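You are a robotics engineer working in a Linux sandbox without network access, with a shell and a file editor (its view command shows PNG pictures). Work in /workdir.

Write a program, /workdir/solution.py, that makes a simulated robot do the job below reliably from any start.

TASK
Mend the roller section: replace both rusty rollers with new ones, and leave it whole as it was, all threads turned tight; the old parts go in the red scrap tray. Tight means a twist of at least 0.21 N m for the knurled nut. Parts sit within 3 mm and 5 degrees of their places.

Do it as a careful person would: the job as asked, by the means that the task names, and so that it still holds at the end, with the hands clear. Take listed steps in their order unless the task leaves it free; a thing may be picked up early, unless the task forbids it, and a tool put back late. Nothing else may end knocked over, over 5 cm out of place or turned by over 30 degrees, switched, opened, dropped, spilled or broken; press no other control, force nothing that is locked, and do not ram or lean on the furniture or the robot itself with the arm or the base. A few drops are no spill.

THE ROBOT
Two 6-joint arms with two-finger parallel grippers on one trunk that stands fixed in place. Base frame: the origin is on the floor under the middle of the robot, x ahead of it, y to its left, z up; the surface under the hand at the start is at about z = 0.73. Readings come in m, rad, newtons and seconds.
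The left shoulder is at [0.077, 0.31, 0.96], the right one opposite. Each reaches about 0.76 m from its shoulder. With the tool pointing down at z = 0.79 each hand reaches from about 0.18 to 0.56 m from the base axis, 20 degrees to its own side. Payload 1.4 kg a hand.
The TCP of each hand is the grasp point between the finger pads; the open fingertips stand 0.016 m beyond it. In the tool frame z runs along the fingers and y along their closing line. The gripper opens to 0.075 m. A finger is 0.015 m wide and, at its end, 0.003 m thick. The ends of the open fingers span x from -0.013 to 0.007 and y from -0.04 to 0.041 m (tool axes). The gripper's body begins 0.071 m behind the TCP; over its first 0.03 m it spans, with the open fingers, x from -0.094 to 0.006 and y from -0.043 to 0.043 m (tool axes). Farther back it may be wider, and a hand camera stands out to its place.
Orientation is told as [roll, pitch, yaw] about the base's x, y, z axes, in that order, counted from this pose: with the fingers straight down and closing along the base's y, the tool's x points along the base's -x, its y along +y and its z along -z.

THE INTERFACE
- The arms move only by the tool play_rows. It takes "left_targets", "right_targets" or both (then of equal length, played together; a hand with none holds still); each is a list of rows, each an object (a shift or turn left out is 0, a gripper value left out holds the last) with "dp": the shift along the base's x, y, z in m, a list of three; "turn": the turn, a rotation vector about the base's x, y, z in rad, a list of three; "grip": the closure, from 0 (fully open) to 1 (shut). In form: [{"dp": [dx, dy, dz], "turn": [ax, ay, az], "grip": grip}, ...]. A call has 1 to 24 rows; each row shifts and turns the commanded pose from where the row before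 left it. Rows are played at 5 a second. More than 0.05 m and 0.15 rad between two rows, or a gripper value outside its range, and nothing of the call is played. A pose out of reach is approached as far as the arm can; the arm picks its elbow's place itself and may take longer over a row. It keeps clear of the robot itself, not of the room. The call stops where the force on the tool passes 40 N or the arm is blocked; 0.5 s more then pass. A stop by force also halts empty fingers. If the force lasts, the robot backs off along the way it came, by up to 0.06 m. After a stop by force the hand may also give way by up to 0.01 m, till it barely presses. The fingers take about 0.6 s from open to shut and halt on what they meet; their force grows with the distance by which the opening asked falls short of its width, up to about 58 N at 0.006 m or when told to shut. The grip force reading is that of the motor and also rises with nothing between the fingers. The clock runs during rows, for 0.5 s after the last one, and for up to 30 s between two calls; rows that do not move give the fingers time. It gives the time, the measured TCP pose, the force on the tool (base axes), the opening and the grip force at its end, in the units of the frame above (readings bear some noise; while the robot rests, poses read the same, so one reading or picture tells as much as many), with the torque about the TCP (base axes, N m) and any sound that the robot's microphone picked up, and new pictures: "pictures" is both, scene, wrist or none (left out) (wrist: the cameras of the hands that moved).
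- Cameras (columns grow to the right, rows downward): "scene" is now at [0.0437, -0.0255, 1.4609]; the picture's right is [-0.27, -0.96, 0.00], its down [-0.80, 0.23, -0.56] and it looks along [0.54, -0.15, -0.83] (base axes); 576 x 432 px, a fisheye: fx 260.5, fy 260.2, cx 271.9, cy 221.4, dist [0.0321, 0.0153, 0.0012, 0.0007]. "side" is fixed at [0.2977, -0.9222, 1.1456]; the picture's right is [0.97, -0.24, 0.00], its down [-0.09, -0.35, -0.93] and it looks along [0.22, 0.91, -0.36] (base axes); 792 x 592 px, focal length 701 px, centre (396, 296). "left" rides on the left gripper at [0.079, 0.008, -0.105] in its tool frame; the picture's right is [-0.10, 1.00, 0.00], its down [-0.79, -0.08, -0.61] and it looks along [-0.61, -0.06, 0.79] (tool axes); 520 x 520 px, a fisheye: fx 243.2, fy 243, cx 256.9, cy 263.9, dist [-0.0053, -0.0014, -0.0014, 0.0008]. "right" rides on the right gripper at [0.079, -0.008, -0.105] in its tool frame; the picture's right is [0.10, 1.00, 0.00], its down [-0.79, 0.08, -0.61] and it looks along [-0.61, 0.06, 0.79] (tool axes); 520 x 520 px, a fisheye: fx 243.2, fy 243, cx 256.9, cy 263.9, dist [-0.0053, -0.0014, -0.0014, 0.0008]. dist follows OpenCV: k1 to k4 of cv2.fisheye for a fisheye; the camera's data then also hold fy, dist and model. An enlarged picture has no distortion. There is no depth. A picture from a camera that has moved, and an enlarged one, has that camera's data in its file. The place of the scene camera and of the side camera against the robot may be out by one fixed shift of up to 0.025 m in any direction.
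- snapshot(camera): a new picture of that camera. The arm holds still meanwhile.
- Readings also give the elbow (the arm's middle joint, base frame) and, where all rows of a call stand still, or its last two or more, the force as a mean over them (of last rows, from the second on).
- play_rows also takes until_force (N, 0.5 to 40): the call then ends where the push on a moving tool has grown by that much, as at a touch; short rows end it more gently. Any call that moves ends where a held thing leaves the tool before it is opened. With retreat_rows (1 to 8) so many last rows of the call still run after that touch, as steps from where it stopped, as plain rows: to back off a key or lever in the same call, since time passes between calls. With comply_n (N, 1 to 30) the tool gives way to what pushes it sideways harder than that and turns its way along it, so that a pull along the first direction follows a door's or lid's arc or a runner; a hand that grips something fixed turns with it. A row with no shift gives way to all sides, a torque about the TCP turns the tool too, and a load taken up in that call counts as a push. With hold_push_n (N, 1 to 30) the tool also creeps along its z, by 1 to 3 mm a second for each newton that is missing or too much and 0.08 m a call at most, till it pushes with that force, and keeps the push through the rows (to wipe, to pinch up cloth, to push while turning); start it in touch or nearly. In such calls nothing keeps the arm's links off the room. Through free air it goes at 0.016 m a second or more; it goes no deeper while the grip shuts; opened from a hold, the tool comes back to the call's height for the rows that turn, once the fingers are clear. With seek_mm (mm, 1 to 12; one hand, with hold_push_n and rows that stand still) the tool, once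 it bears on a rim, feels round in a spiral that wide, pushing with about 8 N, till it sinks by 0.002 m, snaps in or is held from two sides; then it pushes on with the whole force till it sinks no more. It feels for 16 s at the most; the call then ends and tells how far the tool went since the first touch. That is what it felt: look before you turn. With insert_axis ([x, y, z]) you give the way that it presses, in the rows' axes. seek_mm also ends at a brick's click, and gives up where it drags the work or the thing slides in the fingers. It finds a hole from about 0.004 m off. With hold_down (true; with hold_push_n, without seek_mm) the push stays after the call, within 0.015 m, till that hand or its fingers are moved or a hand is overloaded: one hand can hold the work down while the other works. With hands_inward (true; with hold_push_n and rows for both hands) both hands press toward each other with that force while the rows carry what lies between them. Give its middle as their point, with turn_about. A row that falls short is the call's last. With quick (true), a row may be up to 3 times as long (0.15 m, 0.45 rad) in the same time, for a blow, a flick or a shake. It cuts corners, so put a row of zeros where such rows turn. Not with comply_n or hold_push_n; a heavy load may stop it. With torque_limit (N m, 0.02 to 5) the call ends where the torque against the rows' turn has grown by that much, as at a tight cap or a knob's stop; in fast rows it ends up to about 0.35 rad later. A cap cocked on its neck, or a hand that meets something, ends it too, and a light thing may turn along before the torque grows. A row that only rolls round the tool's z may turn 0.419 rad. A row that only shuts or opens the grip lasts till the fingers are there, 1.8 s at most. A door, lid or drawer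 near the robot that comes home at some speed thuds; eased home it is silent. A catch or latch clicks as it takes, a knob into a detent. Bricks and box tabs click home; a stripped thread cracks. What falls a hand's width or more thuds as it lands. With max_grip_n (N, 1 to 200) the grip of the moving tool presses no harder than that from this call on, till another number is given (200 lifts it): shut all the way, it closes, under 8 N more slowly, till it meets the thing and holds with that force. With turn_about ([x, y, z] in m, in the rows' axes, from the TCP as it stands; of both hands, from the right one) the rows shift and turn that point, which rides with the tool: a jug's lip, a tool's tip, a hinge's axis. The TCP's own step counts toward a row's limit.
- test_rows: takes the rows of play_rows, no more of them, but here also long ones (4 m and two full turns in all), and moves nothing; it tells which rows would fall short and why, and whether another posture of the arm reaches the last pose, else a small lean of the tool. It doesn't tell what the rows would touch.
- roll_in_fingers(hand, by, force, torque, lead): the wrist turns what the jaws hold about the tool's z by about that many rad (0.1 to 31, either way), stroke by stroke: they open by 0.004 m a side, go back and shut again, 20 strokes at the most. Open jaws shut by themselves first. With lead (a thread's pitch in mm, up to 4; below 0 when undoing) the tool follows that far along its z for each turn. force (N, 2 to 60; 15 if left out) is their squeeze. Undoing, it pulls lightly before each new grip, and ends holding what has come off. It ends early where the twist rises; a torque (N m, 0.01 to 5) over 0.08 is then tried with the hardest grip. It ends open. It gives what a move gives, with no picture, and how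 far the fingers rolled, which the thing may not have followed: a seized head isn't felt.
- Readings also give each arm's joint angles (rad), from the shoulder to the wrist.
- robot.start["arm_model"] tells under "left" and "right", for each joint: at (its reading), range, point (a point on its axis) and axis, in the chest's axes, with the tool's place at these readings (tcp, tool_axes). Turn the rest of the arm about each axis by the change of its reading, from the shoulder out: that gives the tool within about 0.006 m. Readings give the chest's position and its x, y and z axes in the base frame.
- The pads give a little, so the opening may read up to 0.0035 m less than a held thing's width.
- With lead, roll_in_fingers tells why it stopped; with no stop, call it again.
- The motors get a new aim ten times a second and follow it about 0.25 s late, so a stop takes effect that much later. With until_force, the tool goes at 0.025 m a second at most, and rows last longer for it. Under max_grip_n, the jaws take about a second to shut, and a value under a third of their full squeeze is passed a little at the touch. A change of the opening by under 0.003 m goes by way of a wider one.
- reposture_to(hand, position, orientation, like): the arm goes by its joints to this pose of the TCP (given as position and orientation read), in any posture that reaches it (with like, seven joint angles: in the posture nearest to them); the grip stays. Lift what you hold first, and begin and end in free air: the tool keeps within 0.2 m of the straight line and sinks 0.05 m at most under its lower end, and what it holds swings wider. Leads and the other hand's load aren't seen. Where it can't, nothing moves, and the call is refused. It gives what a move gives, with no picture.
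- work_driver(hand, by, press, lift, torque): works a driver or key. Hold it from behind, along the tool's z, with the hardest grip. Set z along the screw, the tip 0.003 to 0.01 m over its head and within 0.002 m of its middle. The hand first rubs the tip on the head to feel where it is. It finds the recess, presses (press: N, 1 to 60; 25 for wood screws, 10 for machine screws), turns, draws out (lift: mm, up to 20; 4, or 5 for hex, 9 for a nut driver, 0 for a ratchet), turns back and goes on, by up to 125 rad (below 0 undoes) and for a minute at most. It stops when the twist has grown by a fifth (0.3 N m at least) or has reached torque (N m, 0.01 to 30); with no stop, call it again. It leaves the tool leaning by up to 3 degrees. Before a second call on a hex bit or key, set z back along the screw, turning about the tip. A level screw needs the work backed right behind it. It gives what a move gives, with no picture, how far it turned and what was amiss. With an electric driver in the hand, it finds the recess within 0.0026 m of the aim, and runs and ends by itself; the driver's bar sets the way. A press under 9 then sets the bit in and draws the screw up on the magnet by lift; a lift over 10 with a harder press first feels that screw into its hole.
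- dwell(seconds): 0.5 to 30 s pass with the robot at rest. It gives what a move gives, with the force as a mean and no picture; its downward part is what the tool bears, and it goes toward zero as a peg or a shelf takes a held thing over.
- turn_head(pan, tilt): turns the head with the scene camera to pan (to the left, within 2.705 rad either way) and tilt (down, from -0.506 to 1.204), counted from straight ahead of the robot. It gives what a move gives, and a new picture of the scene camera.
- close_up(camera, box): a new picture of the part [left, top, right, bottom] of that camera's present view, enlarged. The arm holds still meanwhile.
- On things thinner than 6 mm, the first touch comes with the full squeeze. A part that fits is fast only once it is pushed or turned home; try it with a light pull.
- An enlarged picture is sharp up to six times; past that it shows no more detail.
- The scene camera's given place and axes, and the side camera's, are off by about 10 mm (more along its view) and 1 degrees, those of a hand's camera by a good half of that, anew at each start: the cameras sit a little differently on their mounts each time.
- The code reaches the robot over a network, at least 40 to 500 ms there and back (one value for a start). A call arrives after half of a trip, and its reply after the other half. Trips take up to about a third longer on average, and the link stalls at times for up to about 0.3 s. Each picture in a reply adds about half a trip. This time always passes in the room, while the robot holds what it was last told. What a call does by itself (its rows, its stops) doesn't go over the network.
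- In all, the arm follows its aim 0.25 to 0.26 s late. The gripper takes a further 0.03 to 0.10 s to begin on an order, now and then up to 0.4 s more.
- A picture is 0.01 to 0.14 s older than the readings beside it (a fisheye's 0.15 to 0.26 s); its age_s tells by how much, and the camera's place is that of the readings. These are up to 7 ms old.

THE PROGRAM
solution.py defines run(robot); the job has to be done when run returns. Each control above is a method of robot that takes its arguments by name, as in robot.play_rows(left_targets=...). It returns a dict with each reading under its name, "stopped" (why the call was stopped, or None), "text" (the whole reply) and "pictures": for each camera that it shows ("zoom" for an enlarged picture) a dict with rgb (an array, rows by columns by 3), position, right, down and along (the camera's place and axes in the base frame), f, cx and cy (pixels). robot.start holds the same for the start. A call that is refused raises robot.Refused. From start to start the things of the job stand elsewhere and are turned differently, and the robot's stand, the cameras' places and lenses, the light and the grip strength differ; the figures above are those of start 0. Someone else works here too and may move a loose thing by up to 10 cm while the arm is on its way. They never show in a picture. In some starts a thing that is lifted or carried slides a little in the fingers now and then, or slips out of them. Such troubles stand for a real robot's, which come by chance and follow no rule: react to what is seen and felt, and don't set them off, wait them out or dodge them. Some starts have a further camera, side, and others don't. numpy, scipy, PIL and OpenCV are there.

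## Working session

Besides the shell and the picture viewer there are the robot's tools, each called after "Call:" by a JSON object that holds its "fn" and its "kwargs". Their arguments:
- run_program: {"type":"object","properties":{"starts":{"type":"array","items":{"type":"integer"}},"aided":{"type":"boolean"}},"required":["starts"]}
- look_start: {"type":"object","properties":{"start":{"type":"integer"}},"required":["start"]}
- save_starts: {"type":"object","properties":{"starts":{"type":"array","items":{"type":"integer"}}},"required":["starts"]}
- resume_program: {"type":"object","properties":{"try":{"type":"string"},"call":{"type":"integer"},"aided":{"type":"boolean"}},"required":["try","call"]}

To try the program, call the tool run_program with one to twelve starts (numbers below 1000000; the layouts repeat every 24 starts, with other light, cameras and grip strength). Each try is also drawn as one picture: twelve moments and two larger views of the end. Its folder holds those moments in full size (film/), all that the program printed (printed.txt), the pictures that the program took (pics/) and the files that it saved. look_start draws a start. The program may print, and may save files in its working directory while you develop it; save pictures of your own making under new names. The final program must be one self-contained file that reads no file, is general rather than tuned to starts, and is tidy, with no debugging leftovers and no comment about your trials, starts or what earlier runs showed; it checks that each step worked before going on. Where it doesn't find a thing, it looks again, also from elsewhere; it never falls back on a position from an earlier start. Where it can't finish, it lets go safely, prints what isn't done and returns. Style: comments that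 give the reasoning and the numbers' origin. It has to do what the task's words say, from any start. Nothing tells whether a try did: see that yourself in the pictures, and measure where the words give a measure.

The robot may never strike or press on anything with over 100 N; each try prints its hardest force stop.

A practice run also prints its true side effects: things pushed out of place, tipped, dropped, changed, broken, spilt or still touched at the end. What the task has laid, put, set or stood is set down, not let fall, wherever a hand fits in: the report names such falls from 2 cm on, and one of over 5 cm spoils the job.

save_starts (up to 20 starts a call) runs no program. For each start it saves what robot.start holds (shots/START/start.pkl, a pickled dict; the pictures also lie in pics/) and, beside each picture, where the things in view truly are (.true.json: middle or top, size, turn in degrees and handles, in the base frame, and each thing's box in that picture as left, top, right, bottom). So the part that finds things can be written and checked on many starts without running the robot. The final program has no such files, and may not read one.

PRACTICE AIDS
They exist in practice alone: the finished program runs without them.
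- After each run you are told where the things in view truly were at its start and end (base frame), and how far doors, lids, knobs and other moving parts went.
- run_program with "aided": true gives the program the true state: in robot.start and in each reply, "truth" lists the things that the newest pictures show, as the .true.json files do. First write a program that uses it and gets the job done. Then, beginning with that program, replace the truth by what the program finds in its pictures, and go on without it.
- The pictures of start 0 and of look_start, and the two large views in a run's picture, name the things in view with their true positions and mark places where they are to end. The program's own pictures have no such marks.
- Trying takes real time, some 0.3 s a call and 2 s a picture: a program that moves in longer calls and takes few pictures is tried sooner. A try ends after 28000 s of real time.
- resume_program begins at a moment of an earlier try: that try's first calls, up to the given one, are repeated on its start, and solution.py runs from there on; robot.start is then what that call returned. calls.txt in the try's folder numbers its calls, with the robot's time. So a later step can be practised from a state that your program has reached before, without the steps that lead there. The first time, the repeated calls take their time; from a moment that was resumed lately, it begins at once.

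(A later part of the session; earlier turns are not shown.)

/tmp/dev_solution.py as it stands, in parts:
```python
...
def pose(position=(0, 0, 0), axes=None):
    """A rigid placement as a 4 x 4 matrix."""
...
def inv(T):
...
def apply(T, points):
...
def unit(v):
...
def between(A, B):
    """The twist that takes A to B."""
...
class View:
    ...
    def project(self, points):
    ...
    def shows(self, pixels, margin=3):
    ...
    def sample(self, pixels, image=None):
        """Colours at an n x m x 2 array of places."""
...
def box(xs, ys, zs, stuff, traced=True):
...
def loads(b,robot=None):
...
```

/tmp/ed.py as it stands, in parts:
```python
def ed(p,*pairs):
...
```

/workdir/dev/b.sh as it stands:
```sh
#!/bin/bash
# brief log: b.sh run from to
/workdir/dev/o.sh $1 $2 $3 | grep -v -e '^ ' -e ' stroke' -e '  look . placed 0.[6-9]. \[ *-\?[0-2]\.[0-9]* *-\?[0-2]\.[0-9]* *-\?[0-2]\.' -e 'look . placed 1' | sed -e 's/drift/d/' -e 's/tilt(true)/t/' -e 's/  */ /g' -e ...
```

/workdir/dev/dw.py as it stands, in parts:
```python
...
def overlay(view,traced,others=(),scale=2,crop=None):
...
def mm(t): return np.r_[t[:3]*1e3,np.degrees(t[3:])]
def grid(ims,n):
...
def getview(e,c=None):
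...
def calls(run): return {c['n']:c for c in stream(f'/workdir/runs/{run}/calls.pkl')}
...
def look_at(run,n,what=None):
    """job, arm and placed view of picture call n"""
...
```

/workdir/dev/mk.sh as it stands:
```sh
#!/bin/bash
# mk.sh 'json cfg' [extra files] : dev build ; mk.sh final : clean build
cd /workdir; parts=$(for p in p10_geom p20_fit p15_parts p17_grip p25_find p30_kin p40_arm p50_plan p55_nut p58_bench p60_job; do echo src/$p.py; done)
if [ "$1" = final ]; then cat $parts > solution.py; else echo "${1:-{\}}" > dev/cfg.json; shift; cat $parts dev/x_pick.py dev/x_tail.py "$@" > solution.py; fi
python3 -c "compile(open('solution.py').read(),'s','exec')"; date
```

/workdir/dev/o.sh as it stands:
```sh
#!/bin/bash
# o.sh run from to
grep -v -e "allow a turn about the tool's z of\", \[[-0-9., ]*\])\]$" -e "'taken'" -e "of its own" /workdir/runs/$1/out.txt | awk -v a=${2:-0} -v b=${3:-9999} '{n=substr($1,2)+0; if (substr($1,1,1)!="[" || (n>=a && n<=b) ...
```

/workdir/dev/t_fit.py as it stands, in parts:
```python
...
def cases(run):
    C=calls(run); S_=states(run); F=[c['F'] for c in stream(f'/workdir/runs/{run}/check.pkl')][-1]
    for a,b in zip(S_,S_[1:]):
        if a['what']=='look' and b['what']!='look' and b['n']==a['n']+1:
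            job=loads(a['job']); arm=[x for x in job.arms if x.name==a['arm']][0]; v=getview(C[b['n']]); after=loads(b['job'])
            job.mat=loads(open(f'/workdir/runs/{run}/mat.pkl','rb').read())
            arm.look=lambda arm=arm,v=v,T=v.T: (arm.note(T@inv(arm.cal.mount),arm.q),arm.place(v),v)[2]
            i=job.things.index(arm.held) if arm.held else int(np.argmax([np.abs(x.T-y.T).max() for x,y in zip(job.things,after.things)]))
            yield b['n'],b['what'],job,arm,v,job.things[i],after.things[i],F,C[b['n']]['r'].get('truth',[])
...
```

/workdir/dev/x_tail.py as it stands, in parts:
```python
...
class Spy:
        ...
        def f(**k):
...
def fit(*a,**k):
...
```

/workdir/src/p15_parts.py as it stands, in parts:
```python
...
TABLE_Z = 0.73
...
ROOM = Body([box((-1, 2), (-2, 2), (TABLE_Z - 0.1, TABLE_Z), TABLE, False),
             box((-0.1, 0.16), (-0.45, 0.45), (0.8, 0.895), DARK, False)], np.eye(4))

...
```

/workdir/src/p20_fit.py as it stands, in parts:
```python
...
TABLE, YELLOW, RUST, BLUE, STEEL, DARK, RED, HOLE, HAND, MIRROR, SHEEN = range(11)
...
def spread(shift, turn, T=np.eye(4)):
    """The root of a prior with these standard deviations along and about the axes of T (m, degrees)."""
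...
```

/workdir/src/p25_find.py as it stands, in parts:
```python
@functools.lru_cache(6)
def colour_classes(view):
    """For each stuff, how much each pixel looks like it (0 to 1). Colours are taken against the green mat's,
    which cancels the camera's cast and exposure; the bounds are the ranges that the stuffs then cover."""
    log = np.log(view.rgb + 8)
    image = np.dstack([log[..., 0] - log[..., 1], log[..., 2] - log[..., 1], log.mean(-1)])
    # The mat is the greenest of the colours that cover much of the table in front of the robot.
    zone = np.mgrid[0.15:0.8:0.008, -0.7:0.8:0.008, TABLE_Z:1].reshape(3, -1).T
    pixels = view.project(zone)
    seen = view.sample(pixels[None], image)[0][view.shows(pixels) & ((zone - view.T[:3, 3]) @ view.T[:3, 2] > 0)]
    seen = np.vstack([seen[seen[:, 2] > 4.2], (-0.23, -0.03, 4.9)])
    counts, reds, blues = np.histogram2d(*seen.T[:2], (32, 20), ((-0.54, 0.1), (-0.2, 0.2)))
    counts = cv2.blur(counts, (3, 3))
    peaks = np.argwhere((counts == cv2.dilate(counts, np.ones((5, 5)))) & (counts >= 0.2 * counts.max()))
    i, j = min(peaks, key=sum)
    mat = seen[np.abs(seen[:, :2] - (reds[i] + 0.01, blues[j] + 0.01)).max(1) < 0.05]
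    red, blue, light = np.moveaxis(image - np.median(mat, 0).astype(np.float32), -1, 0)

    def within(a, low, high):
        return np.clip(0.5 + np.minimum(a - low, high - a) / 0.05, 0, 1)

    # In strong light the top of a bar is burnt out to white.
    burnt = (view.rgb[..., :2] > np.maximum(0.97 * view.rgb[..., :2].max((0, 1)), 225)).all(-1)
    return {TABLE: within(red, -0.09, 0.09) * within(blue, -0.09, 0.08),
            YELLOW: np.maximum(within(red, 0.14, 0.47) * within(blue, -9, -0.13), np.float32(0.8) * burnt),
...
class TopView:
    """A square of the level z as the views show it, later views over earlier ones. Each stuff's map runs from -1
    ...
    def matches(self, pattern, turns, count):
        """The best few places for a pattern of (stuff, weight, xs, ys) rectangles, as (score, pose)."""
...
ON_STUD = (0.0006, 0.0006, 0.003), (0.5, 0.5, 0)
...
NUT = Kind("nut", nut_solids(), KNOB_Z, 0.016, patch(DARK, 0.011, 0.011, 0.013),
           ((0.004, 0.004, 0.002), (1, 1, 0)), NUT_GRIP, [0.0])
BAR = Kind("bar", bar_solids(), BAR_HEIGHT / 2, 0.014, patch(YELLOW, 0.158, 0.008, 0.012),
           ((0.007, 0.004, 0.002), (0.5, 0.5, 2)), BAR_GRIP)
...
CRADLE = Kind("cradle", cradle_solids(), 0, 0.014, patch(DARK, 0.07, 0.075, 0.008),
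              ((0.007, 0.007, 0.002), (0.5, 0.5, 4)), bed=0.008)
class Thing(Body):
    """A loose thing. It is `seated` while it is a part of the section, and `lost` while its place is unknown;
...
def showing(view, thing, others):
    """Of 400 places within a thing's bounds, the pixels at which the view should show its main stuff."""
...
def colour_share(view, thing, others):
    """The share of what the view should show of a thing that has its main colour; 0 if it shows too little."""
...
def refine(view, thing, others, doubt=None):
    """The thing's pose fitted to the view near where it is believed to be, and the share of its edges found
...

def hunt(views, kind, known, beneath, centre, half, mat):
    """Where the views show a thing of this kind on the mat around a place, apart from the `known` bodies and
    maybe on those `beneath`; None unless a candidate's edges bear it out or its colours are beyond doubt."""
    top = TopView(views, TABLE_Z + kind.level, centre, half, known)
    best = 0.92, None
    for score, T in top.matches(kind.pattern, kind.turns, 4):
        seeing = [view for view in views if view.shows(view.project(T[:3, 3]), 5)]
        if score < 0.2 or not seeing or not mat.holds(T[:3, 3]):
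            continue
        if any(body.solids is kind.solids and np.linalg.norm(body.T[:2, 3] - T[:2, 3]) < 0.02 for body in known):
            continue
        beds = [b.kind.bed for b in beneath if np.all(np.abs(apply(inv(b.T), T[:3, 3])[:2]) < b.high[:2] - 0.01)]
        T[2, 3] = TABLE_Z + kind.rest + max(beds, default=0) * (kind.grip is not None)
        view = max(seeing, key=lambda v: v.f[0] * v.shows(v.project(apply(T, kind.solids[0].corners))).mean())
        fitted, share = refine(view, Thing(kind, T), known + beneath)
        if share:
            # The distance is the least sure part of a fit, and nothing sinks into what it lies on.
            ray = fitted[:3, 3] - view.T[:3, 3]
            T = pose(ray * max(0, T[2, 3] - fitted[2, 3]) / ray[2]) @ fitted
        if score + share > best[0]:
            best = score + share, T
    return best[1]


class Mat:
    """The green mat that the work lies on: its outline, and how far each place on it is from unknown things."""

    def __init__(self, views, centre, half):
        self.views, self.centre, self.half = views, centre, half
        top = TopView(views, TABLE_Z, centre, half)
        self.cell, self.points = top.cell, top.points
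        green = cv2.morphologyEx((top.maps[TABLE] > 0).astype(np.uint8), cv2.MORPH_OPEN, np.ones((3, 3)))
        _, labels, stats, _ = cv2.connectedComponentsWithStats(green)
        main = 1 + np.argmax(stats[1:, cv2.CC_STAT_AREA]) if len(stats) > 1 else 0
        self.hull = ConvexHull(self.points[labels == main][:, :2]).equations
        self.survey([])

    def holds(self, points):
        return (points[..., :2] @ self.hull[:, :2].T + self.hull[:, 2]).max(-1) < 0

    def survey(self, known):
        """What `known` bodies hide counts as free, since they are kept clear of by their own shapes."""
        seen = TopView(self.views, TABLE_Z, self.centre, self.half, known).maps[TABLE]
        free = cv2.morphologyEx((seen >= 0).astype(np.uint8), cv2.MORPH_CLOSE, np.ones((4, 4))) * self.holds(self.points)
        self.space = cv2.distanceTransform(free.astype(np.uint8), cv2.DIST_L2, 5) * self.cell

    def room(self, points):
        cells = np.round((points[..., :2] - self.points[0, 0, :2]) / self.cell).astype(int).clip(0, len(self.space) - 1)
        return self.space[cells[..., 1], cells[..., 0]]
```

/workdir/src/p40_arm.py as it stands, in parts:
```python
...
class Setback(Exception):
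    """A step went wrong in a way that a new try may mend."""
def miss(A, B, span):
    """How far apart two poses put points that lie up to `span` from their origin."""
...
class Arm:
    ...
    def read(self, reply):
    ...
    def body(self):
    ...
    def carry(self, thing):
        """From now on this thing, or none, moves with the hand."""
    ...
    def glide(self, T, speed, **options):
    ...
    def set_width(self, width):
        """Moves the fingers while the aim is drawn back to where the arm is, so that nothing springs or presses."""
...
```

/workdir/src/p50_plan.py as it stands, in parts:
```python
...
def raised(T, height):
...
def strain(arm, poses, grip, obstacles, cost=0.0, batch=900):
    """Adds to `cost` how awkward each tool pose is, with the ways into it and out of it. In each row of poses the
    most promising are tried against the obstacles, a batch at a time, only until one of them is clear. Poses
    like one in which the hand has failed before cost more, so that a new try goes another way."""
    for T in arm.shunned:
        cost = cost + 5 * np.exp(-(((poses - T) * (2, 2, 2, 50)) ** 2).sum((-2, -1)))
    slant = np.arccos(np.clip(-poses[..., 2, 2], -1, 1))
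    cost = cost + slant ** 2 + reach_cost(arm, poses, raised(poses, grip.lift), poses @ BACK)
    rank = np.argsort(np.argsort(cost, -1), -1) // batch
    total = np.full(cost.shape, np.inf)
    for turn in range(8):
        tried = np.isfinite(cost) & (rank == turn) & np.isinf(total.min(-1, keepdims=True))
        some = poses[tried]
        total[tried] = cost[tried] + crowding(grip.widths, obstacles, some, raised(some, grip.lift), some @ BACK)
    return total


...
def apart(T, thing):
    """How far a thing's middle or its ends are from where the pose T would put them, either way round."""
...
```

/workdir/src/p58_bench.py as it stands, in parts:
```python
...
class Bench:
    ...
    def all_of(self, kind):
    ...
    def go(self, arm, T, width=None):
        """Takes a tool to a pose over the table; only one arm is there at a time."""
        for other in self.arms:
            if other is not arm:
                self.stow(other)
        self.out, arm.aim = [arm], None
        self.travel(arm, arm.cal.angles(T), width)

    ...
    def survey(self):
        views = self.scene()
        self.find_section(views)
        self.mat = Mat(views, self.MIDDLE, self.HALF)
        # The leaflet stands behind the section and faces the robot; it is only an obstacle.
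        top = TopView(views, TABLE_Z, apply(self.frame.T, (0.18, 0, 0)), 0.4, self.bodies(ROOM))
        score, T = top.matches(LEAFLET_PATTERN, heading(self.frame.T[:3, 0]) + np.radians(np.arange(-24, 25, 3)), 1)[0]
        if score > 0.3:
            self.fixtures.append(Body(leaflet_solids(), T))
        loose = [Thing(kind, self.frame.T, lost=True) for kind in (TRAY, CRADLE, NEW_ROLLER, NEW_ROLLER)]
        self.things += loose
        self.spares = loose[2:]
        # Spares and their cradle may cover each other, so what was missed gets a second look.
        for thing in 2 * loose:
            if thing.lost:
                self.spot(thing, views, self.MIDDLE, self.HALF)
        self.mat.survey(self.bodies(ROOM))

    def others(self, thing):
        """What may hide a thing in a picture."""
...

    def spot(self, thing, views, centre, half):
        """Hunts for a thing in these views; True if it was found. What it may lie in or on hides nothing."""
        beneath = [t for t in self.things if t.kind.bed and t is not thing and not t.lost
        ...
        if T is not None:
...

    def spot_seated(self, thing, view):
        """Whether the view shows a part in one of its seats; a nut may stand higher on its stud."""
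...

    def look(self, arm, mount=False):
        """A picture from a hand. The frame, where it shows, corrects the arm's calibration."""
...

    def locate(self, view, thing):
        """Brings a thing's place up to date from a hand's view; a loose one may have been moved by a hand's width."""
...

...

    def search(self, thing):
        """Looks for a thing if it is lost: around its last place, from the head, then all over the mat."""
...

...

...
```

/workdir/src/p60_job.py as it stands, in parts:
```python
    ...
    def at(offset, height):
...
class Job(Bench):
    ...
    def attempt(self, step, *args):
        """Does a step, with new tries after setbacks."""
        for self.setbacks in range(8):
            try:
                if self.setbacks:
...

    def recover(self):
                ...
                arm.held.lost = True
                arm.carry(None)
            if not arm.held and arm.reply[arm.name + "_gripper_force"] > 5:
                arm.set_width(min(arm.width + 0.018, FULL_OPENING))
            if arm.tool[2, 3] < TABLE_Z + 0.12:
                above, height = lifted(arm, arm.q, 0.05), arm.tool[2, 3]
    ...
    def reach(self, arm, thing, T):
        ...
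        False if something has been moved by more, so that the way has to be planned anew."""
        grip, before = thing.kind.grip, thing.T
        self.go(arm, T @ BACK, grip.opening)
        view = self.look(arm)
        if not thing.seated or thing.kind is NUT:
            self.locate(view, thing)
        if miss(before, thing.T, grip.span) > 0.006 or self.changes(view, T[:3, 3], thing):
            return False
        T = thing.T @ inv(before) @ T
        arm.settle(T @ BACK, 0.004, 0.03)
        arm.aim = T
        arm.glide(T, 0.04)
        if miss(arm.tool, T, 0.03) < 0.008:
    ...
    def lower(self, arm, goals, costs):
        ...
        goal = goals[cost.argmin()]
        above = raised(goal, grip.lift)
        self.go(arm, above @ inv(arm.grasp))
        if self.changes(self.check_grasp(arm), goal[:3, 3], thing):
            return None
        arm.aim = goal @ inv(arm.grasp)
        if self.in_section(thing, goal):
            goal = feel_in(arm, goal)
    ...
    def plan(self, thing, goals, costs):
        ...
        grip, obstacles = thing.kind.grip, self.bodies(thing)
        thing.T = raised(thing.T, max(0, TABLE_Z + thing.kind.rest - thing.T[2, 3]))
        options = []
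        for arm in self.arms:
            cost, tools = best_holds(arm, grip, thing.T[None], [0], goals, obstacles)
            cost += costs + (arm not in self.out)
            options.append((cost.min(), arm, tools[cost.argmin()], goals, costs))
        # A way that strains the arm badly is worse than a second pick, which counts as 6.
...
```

View /workdir/runs/022_start10/film.png

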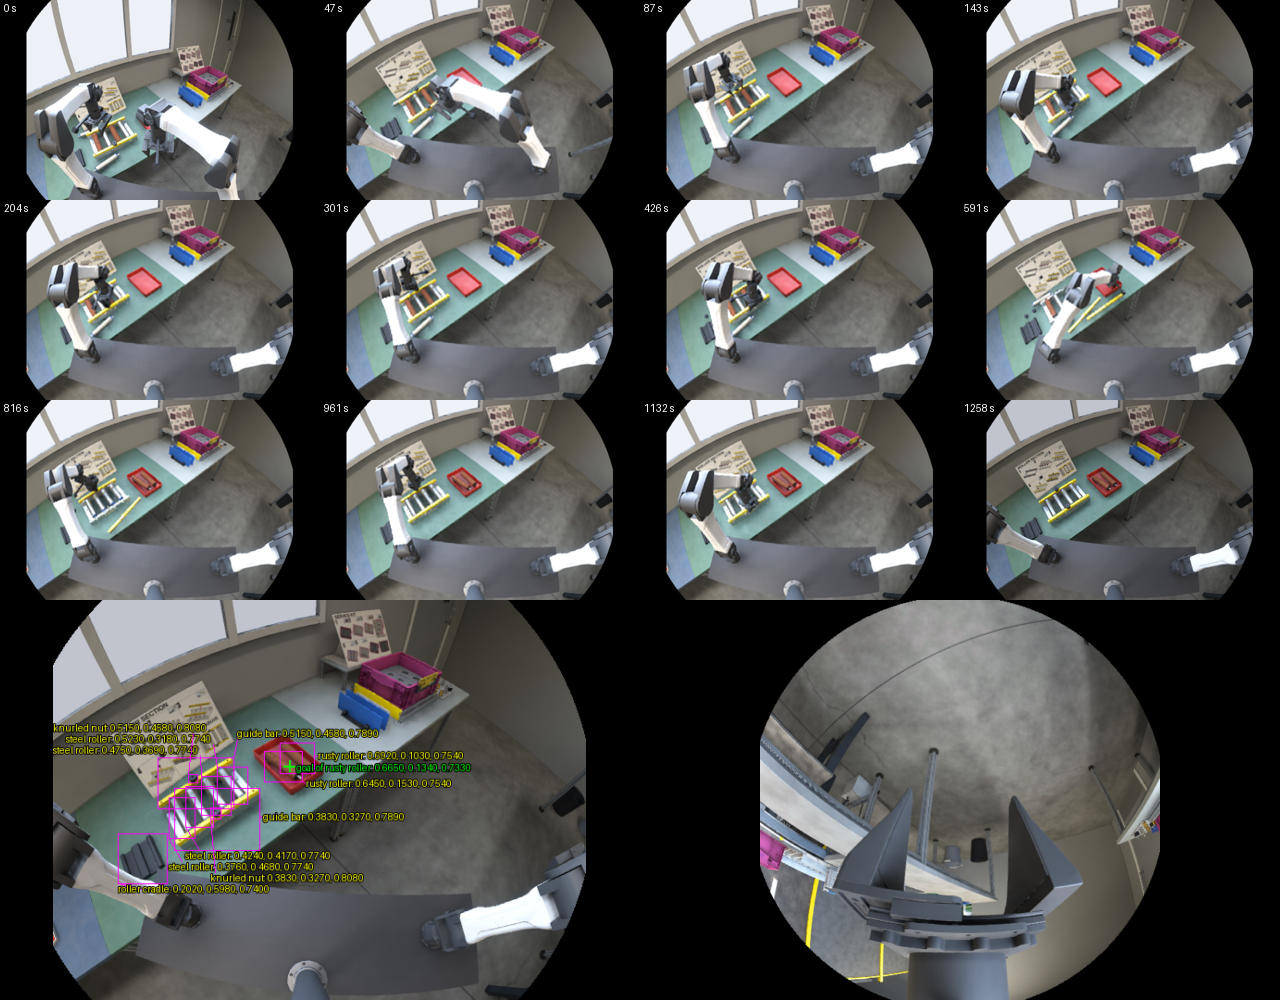

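```bash
cd /workdir && head -12 runs/022_start1/out.txt | cut -c1-140; grep CHANGE runs/022_start1/out.txt | cut -c1-150; cat > /tmp/a.py <<'E'
exec(open('/workdir/dev/dw.py').read())
run='022_start1'; ims=[]
for n in (230,236):
    job,arm,v=look_at(run,n); t=job.spares[1]; cr=job.all_of(CRADLE)[0]
    ims.append(overlay(v,[t,cr],[arm.body()],1))
ims.append(cv2.resize(cv2.imread('/workdir/shots/1/pics/000_scene.png'),None,fx=1.2,fy=1.2)[:520,:520])
cv2.imwrite('/tmp/m.png',grid(ims[:2],2))
E
python3 /tmp/a.py;  W=170 dev/b.sh 022_start10 304 330
```

```text
[0 0] STEP 0 survey cpu 0
[9 19]  frame [ 395.47 -205.04  730.  ] -1.9 leaflet [array([ 216.8, -126.3,    0. ,    3. ,    0. ])]
[9 19]    scrap tray [ -30.9 -334.6    0.4    0.1    0. ] 
[9 19]    cradle [-81.4 324.4   0.2  -9.9   0. ] 
[9 19]    new roller [123.6 232.6  20.   35.8  -0.7] err [0.6 0.6 0. ] yaw -0.2 tilt(true) 0.0
[9 19]    new roller [-66.6 401.3  20.   -8.8  -0.5] err [ 4.4  3.3 -8. ] yaw -0.8 tilt(true) 0.0
[9 19] STEP 1 calibrate cpu 13
[12 42]   look l placed 0.82 [ -2.1 -20.5   2.1  -1.4  -2.4  -1.1]
[14 48]   look l placed 0.96 [ 1.1 -1.8 -0.2 -0.1 -0.9 -0. ]
[16 54]   look l placed 0.91 [ 0.6  0.8 -0.7  0.  -0.   0.1]
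[16 54] STEP 2 calibrate cpu 15
[21 74]   look r placed 0.61 [ -0.1 -14.7   0.1  -1.1  -0.7   0.2]
304 locate bar 99 [92.8 0.6 59.1 -90. 0.1] moved [0.2 0.3 0.5 0. 0. -0. ] err [-0.2 1. 0.1] yaw -90.0 t 0.0
304 STEP 16 seat bar cpu 86
304 plan bar[l off5 p-12 t-0]
307 SETBACK the bar is not where it was
309 SEARCH bar
311 found [-173.3 -66.6 9.7 -75.2 0.1] err [-0.5 0.2 0.7] yaw 89.8 t 0.0
311 plan bar[l off3 p0 t-0]
313 locate bar 89 [-173.5 -66.5 9.7 -75.3 0. ] moved [-0.2 -0. 0. 0. -0. -0.2] err [-0.6 0.4 0.7] yaw 89.7 t 0.0
314 reach True [0.1 0.2 0.7 -0.1 -0.1 -0. ]
318 grasp bar 83 w 15.7 [-171.9 -67.6 54.6 -75.5 -0. ] slid [0.1 0.6 -0.6 -0.1 0.3 0.2] err [-0.5 0.6 1.6] yaw 89.5 t 0.0
320 grasp bar 74/74/74 w 15.7 [-93.5 -0.6 100.8 -89.9 0.2] slid [-0.1 0.2 -0.1 -0.7 0.2 0.1] err [0.9 0.5 0.8] yaw -89.9 t 1.0
322 dab 30 aim [0.3 0. -0. ] d [0. 0. 0.] at [0.1 0.1 0. ] h 23.3 tilt -0.1 F [0.5, 0.4, -1.4]
324 dab 10 aim [0.3 0. -0. ] d [0. 0. 0.] at [0.4 -0.1 -0.1] h 2.9 tilt -0.0 F [-0.8, -1.3, -0.7]
327 lower True [-92.8 0.3 59.3 89.9 0.3] F [-0.8, -1.7, 6.4]
330 locate bar 91 [-93.2 0.8 59.6 89.8 0.2] moved [-0.6 0.1 0.3 -0.1 -0. -0.1] err [-0.2 0.4 0.6] yaw 89.8 t 0.0
330 STEP 17 screw_on nut cpu 93
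330 turn[l lean10 win225]
```

View /tmp/m.png

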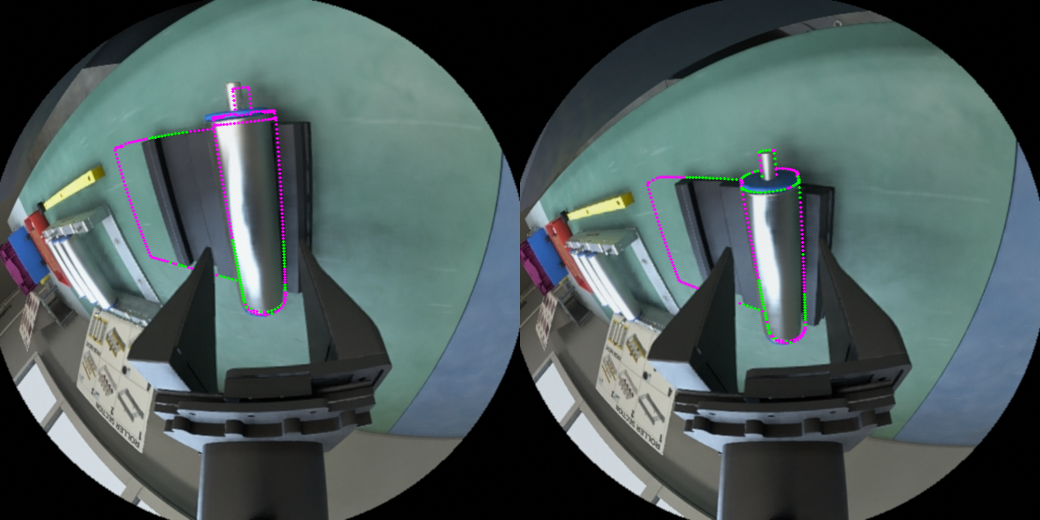

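```bash
cd /workdir && cat > /tmp/a.py <<'E'
exec(open('/workdir/dev/dw.py').read())
run='022_start10'; ims=[]
for n in (307,):
    job,arm,v=look_at(run,n); t=job.all_of(BAR)[0]; o=job.others(t)
    m,sh,_=fit(v,[t],o,t.T[:3,3],spread(*t.kind.doubt,t.T)); print(sh,mm(between(t.T,m@t.T)),colour_share(v,t,o),colour_share(v,t.at(m@t.T),o))
    ims.append(overlay(v,[t],o,1)); ims.append(cv2.cvtColor((255*colour_classes(v)[YELLOW]).astype(np.uint8),cv2.COLOR_GRAY2BGR))
    print(v.rgb[...,:2].max((0,1)), v.sample(showing(v,t,o)[None])[0][:6])
cv2.imwrite('/tmp/m.png',grid(ims[:2],2))
E
python3 /tmp/a.py
```

```text
0.9878929723550044 [-0.03  0.26  0.66 -0.01 -0.01  0.04] 0.22943817 0.22658946
[255. 245.] [[255.   236.   154.98]
 [253.86 230.4  182.24]
 [254.44 235.44 130.54]
 [254.47 241.46 200.91]
 [251.44 236.53 197.9 ]
 [254.76 232.88 157.61]]
```

View /tmp/m.png

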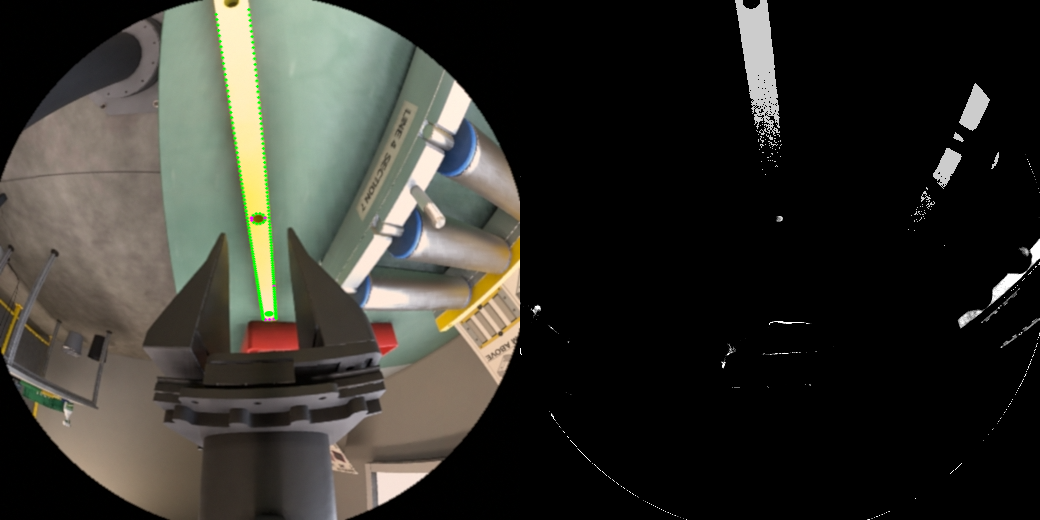

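```bash
cd /workdir && cat > /tmp/a.py <<'E'
exec(open('/workdir/dev/dw.py').read())
src=open('/workdir/src/p25_find.py').read()
i=src.index('def colour_classes'); j=src.index('    red, blue, light')
exec(src[i:j].replace('colour_classes','matc')+'    return np.median(mat,0)\n')
for run in ['022_start10','022_start1','021_start0','021_start4','021_start10']:
    C=calls(run); R={}
    for n,c in C.items():
        for cam in c['pics']:
            v=getview(c,cam); R.setdefault(cam,[]).append(np.r_[n,matc(v)])
    for cam,a in R.items():
        a=np.array(a); med=np.median(a[:,1:],0); bad=a[np.abs(a[:,1:3]-med[:2]).max(1)>0.06]
        print(run,cam,len(a),med,'bad',bad.round(2).tolist()[:4],len(bad))
v=getview(calls('022_start10')[307]); l=np.log(v.rgb+8)
for p in [(100,330),(200,200),(60,330),(150,100)]: c=l[p[0]-5:p[0]+5,p[1]-5:p[1]+5].mean((0,1)); print(c[0]-c[1],c[2]-c[1],c.mean())
E
python3 /tmp/a.py
```

```text
022_start10 scene 1 [-0.21 -0.03  5.08] bad [] 0
022_start10 zoom 4 [-0.2  -0.02  5.11] bad [[6.0, 0.02, -0.03, 4.85]] 1
022_start10 right 3 [-0.25 -0.01  4.99] bad [] 0
022_start10 left 60 [-0.14 -0.12  4.93] bad [[177.0, 0.1, -0.1, 4.45], [222.0, 0.0, 0.07, 4.56], [231.0, 0.0, 0.07, 4.54], [288.0, 0.1, -0.1, 4.56]] 4
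022_start1 scene 1 [-0.25 -0.03  4.98] bad [] 0
022_start1 zoom 4 [-0.25 -0.03  4.97] bad [] 0
022_start1 left 6 [-0.29 -0.05  4.93] bad [] 0
022_start1 right 33 [-0.25 -0.06  4.98] bad [] 0
021_start0 scene 1 [-0.25 -0.05  5.  ] bad [] 0
021_start0 zoom 4 [-0.24 -0.05  5.05] bad [] 0
021_start0 left 3 [-0.26 -0.07  5.07] bad [] 0
021_start0 right 15 [-0.17 -0.12  5.1 ] bad [] 0
021_start4 scene 1 [-0.22 -0.05  4.98] bad [] 0
021_start4 zoom 4 [-0.21 -0.05  5.01] bad [] 0
021_start4 left 3 [-0.25 -0.07  5.08] bad [] 0
021_start4 right 15 [-0.22 -0.07  4.96] bad [[170.0, -0.22, 0.01, 4.8]] 1
021_start10 scene 1 [-0.21 -0.03  5.08] bad [] 0
021_start10 zoom 4 [-0.2  -0.02  5.11] bad [[6.0, 0.02, -0.03, 4.85]] 1
021_start10 right 3 [-0.25 -0.01  5.01] bad [] 0
021_start10 left 39 [-0.15 -0.11  4.91] bad [[178.0, 0.1, -0.1, 4.57]] 1
-0.13804913 -0.087711334 5.196102
-0.15279007 -0.123401165 4.9914317
-0.13521051 -0.092653275 5.2159195
0.08360052 -0.08218622 4.8912864
```

```bash
cd /workdir && cat > /tmp/e.py <<'E'
exec(open('/workdir/dev/ed.py').read())
ed('src/p25_find.py',
"np.histogram2d(*seen.T[:2], (32, 20), ((-0.54, 0.1), (-0.2, 0.2)))","np.histogram2d(*seen.T[:2], (25, 20), ((-0.54, -0.04), (-0.24, 0.16)))",
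"    # The mat is the greenest of the colours that cover much of the table in front of the robot.\n","    # The mat is the greenest of the greenish colours that cover much of the table in front of the robot.\n",
("def hunt(views, kind","class Mat:"),
'''def rest_height(kind, T, beneath):
    """The height of a loose thing at the place T, where it may lie in one of the things `beneath`."""
    beds = [b.kind.bed for b in beneath if np.all(np.abs(apply(inv(b.T), T[:3, 3])[:2]) < b.high[:2] - 0.01)]
    return TABLE_Z + kind.rest + max(beds, default=0) * (kind.grip is not None)


def hunt(views, kind, known, beneath, centre, half, mat):
    """Where the views show a thing of this kind on the mat around a place, apart from the `known` bodies and
    maybe on those `beneath`, and the share of its edges found; None unless a candidate's edges bear it out or
    its colours are beyond doubt."""
    top = TopView(views, TABLE_Z + kind.level, centre, half, known)
    best = 0.92, None, 0.0
    for score, T in top.matches(kind.pattern, kind.turns, 4):
        seeing = [view for view in views if view.shows(view.project(T[:3, 3]), 5)]
        if score < 0.2 or not seeing or not mat.holds(T[:3, 3]):
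            continue
        if any(body.solids is kind.solids and np.linalg.norm(body.T[:2, 3] - T[:2, 3]) < 0.02 for body in known):
            continue
        T[2, 3] = rest_height(kind, T, beneath)
        view = max(seeing, key=lambda v: v.f[0] * v.shows(v.project(apply(T, kind.solids[0].corners))).mean())
        fitted, share = refine(view, Thing(kind, T), known + beneath)
        if share:
            # The distance is the least sure part of a fit, and nothing sinks into what it lies on.
            ray = fitted[:3, 3] - view.T[:3, 3]
            T = pose(ray * max(0, T[2, 3] - fitted[2, 3]) / ray[2]) @ fitted
        if score + share > best[0]:
            best = score + share, T, share
    return best[1:]


''')
ed('src/p15_parts.py',"box((-0.1, 0.16), (-0.45, 0.45), (0.8, 0.895), DARK, False)","box((-0.1, 0.17), (-0.45, 0.45), (0.8, 0.91), DARK, False)")
ed('src/p50_plan.py',"cost = cost + 5 * np.exp(","cost = cost + 2.5 * np.exp(")
ed('src/p58_bench.py',
"        self.out, arm.aim = [arm], None\n","        self.out = [arm]\n",
"""        # Spares and their cradle may cover each other, so what was missed gets a second look.
        for thing in 2 * loose:
            if thing.lost:
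                self.spot(thing, views, self.MIDDLE, self.HALF)
""","""        # Spares cover a part of their cradle and are raised by it, so these get a second look.
        for thing in loose + loose[1:]:
            self.spot(thing, views, self.MIDDLE, self.HALF)
""",
("    def spot(self, thing, views, centre, half):","    def spot_seated("),
'''    def beneath(self, thing):
        """What a thing may lie in; a nut would not show in the black cradle."""
        return [t for t in self.things if t.kind.bed and t is not thing and not t.lost
                and (t.kind, thing.kind) != (CRADLE, NUT)]

    def hunt(self, thing, views, centre, half):
        beneath = self.beneath(thing)
        known = [body for body in self.others(thing) if body not in beneath]
        return hunt(views, thing.kind, known, beneath, centre, half, self.mat)

    def spot(self, thing, views, centre, half):
        """Hunts for a thing in these views; True if it was found."""
        T = self.hunt(thing, views, centre, half)[0]
        if T is not None:
            thing.T, thing.lost = T, False
        return T is not None

''',
("    def locate(self, view, thing):","    def search(self, thing):"),
'''    def sighting(self, view, thing):
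        """A thing's pose in a hand's view, or None, and the share of its edges found there. A loose thing may
        have been moved by a hand's width."""
        T, share = refine(view, thing, self.others(thing), ON_STUD if thing.seated and thing.kind is NUT else None)
        best = T if share else None, share
        if share < 0.7 and not thing.seated:
            other = self.hunt(thing, [view], thing.T[:3, 3], 0.28)
            if other[0] is not None and other[1] >= 1.1 * share:
                best = other
        return best

    def locate(self, view, thing):
        T = self.sighting(view, thing)[0]
        if T is None:
            thing.lost, thing.seated = True, False
            raise Setback(f"the {thing.kind.name} is not where it was")
        thing.T = T

    def changes(self, view, point, but):
        """Whether the view shows that one of the loose things around a point has been moved, which is noted.
        Things that are half hidden or seen at under 25 degrees are too easily mistaken, and are left as they are."""
        changed = False
        for thing in self.things:
            sight = thing.T[:3, 3] - view.T[:3, 3]
            if thing is but or thing.seated or thing.lost or np.linalg.norm(thing.T[:3, 3] - point) > 0.25:
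                continue
            if unit(sight)[2] < -0.42 and len(showing(view, thing, self.others(thing))) > 120:
                T, share = self.sighting(view, thing)
                # A fit is the less exact the farther off the thing is, and the cradle's edges are faint.
                doubt = 0.004 + 0.05 * np.linalg.norm(sight) + 0.005 * (thing.kind is CRADLE)
                if share > 0.65 and apart(T, thing) > doubt and np.linalg.norm(T[:3, 3] - thing.T[:3, 3]) < 0.14:
                    thing.T, changed = T, True
        return changed

''')
ed('src/p60_job.py',
"""        grip, before = thing.kind.grip, thing.T
""","""        grip, before, arm.aim = thing.kind.grip, thing.T, T
""",
"        arm.aim = T\n        arm.glide(T, 0.04)","        arm.glide(T, 0.04)",
"""        if not thing.seated or thing.kind is NUT:
            self.locate(view, thing)
        if miss(before, thing.T, grip.span) > 0.006 or self.changes(view, T[:3, 3], thing):
""","""        changed = self.changes(view, T[:3, 3], thing)
        if not thing.seated or thing.kind is NUT:
            self.locate(view, thing)
        if changed or miss(before, thing.T, grip.span) > 0.006:
""",
"""        above = raised(goal, grip.lift)
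""","""        above, arm.aim = raised(goal, grip.lift), goal @ inv(arm.grasp)
""",
"        arm.aim = goal @ inv(arm.grasp)\n        if self.in","        if self.in",
"        arm.carry(None)\n        arm.set_width(grip.opening)\n","        arm.carry(None)\n        arm.set_width(grip.opening)\n        arm.aim = None\n" if False else "        arm.carry(None)\n        arm.set_width(grip.opening)\n",
"raised(thing.T, max(0, TABLE_Z + thing.kind.rest - thing.T[2, 3]))","raised(thing.T, max(0, rest_height(thing.kind, thing.T, self.beneath(thing)) - thing.T[2, 3]))",
"""        for self.setbacks in range(8):
            try:""","""        for arm in self.arms:
            arm.aim, arm.shunned = None, []
        for self.setbacks in range(8):
            try:""")
E
python3 /tmp/e.py; ls dev; cat > /tmp/a.py <<'E'
exec(open('/workdir/dev/dw.py').read())
run='022_start1'
for n in (230,236):
    job,arm,v=look_at(run,n); job.mat=loads(open(f'/workdir/runs/{run}/mat.pkl','rb').read()); t=job.spares[1]; cr=job.all_of(CRADLE)[0]
    print([ (round(x[1],2)) for x in [job.sighting(v,cr)]], job.changes(v,t.T[:3,3],t), apply(inv(job.frame.T),cr.T[:3,3])*1e3)
    t.T=raised(t.T,max(0,rest_height(t.kind,t.T,job.beneath(t))-t.T[2,3]))
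    T,sh=job.sighting(v,t); print(sh,apply(inv(job.frame.T),T[:3,3])*1e3)
E
python3 /tmp/a.py
```

```text
b.sh
cfg.json
dw.py
e4.py
e5.py
e6.py
e7.py
e8.py
ed.py
jumps.py
mk.sh
mock.py
o.sh
replay.py
t_fit.py
t_map.py
t_survey.py
x_log.py
x_pick.py
x_tail.py
[np.float64(0.58)] False [-81.44 324.36   0.25]
0.6384174724387082 [-68.99 399.7   23.63]
[np.float64(0.85)] True [-76.32 367.58   0.  ]
0.7803645318482757 [-71.66 401.56  28.  ]
```

```bash
cd /workdir && cat dev/t_survey.py; ls runs | tr '\n' ' '
```

```text
exec(open('/workdir/dev/dw.py').read())
class R:
    def __init__(s,k):
        L=oldlog('009_start%d'%k); s.start=pickle.load(open(f'/workdir/shots/{k}/start.pkl','rb'))
        s.pics=[dict(list(e['pics'].values())[0]) for e in L['log'] if e['pics'] and e['name'] in('turn_head','close_up')]
        for p in s.pics: p['rgb']=cv2.imdecode(p['rgb'],1)
        s.i=0
    def turn_head(s,**k): s.i=1; return {'pictures':{'scene':s.pics[0]}}
    def close_up(s,**k):
        s.i+=1
        if s.i<=4: return {'pictures':{'zoom':s.pics[s.i-1]}}
        v0=View(s.pics[0]); b=k['box']; c=v0.on_level(np.array([(b[0]+b[2])/2,(b[1]+b[3])/2]),0.76)
        return {'pictures':{'zoom':min(s.pics[1:],key=lambda p:np.linalg.norm(View(p).project(c)-288))}}
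def rel(F,T): 
    A=inv(F)@T; return np.r_[A[:3,3]*1e3,np.degrees(wrap(heading(A[:3,0]),np.pi))]
if __name__=='__main__':
  for k in [4,5,6,7,10,13,14,16,18,19,20,21]:
    j=Job(R(k)); j.out=[]; t=time.time(); j.survey(); w=true_world(truth_of(k)); F=j.frame.T
    print(k,'%.1fs'%(time.time()-t),'F',mm(between(w['F'],F))[[0,1]].round(0),rel(w['F'],F)[3].round(1),'fix',mm(between(np.eye(4),j.scene_fix))[3:5].round(1),[t.kind.name[0] for t in j.things[:4]],end=' ')
    for t in j.things[8:]:
        if t.lost: print('|',t.kind.name,'LOST',end=' '); continue
        c={TRAY:[w['tray']],CRADLE:[w['cradle']],NEW_ROLLER:w['spares']}[t.kind]
        e=min([rel(F,t.T)-rel(w['F'],x) for x in c],key=lambda e:abs(e[:3]).sum()); e[3]=wrap(e[3],180)
        print('|',t.kind.name[0],e.round(0),end=' ')
    print('lf',(rel(F,j.fixtures[2].T)-(rel(w['F'],w['leaflet']) if w['leaflet'] is not None else 0)).round(0) if len(j.fixtures)>2 else None)
003_start0 004_start1 005_start1 006_start1 007_start1 008_start1 008_start17 009_start10 009_start13 009_start14 009_start16 009_start18 009_start19 009_start20 009_start21 009_start4 009_start5 009_start6 009_start7 010_start0 010_start1 010_start10 010_start4 011_start0 011_start1 011_start10 012_start0 012_start1 012_start10 012_start4 013_start0 014_start4 015_start0 015_start1 015_start10 015_start4 016_start1 017_start1 017_start4 018_start1 018_start4 019_start1 019_start4 020_start0 020_start4 021_start0 021_start1 021_start10 021_start4 022_start1 022_start10 
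```

```bash
cd /workdir && dev/mk.sh '{}' && df -h /workdir | tail -1 && du -sh runs
```

```text
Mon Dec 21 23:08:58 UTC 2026
/dev/vda        252G  3.0G   79G   4% /
1.5G	runs
```

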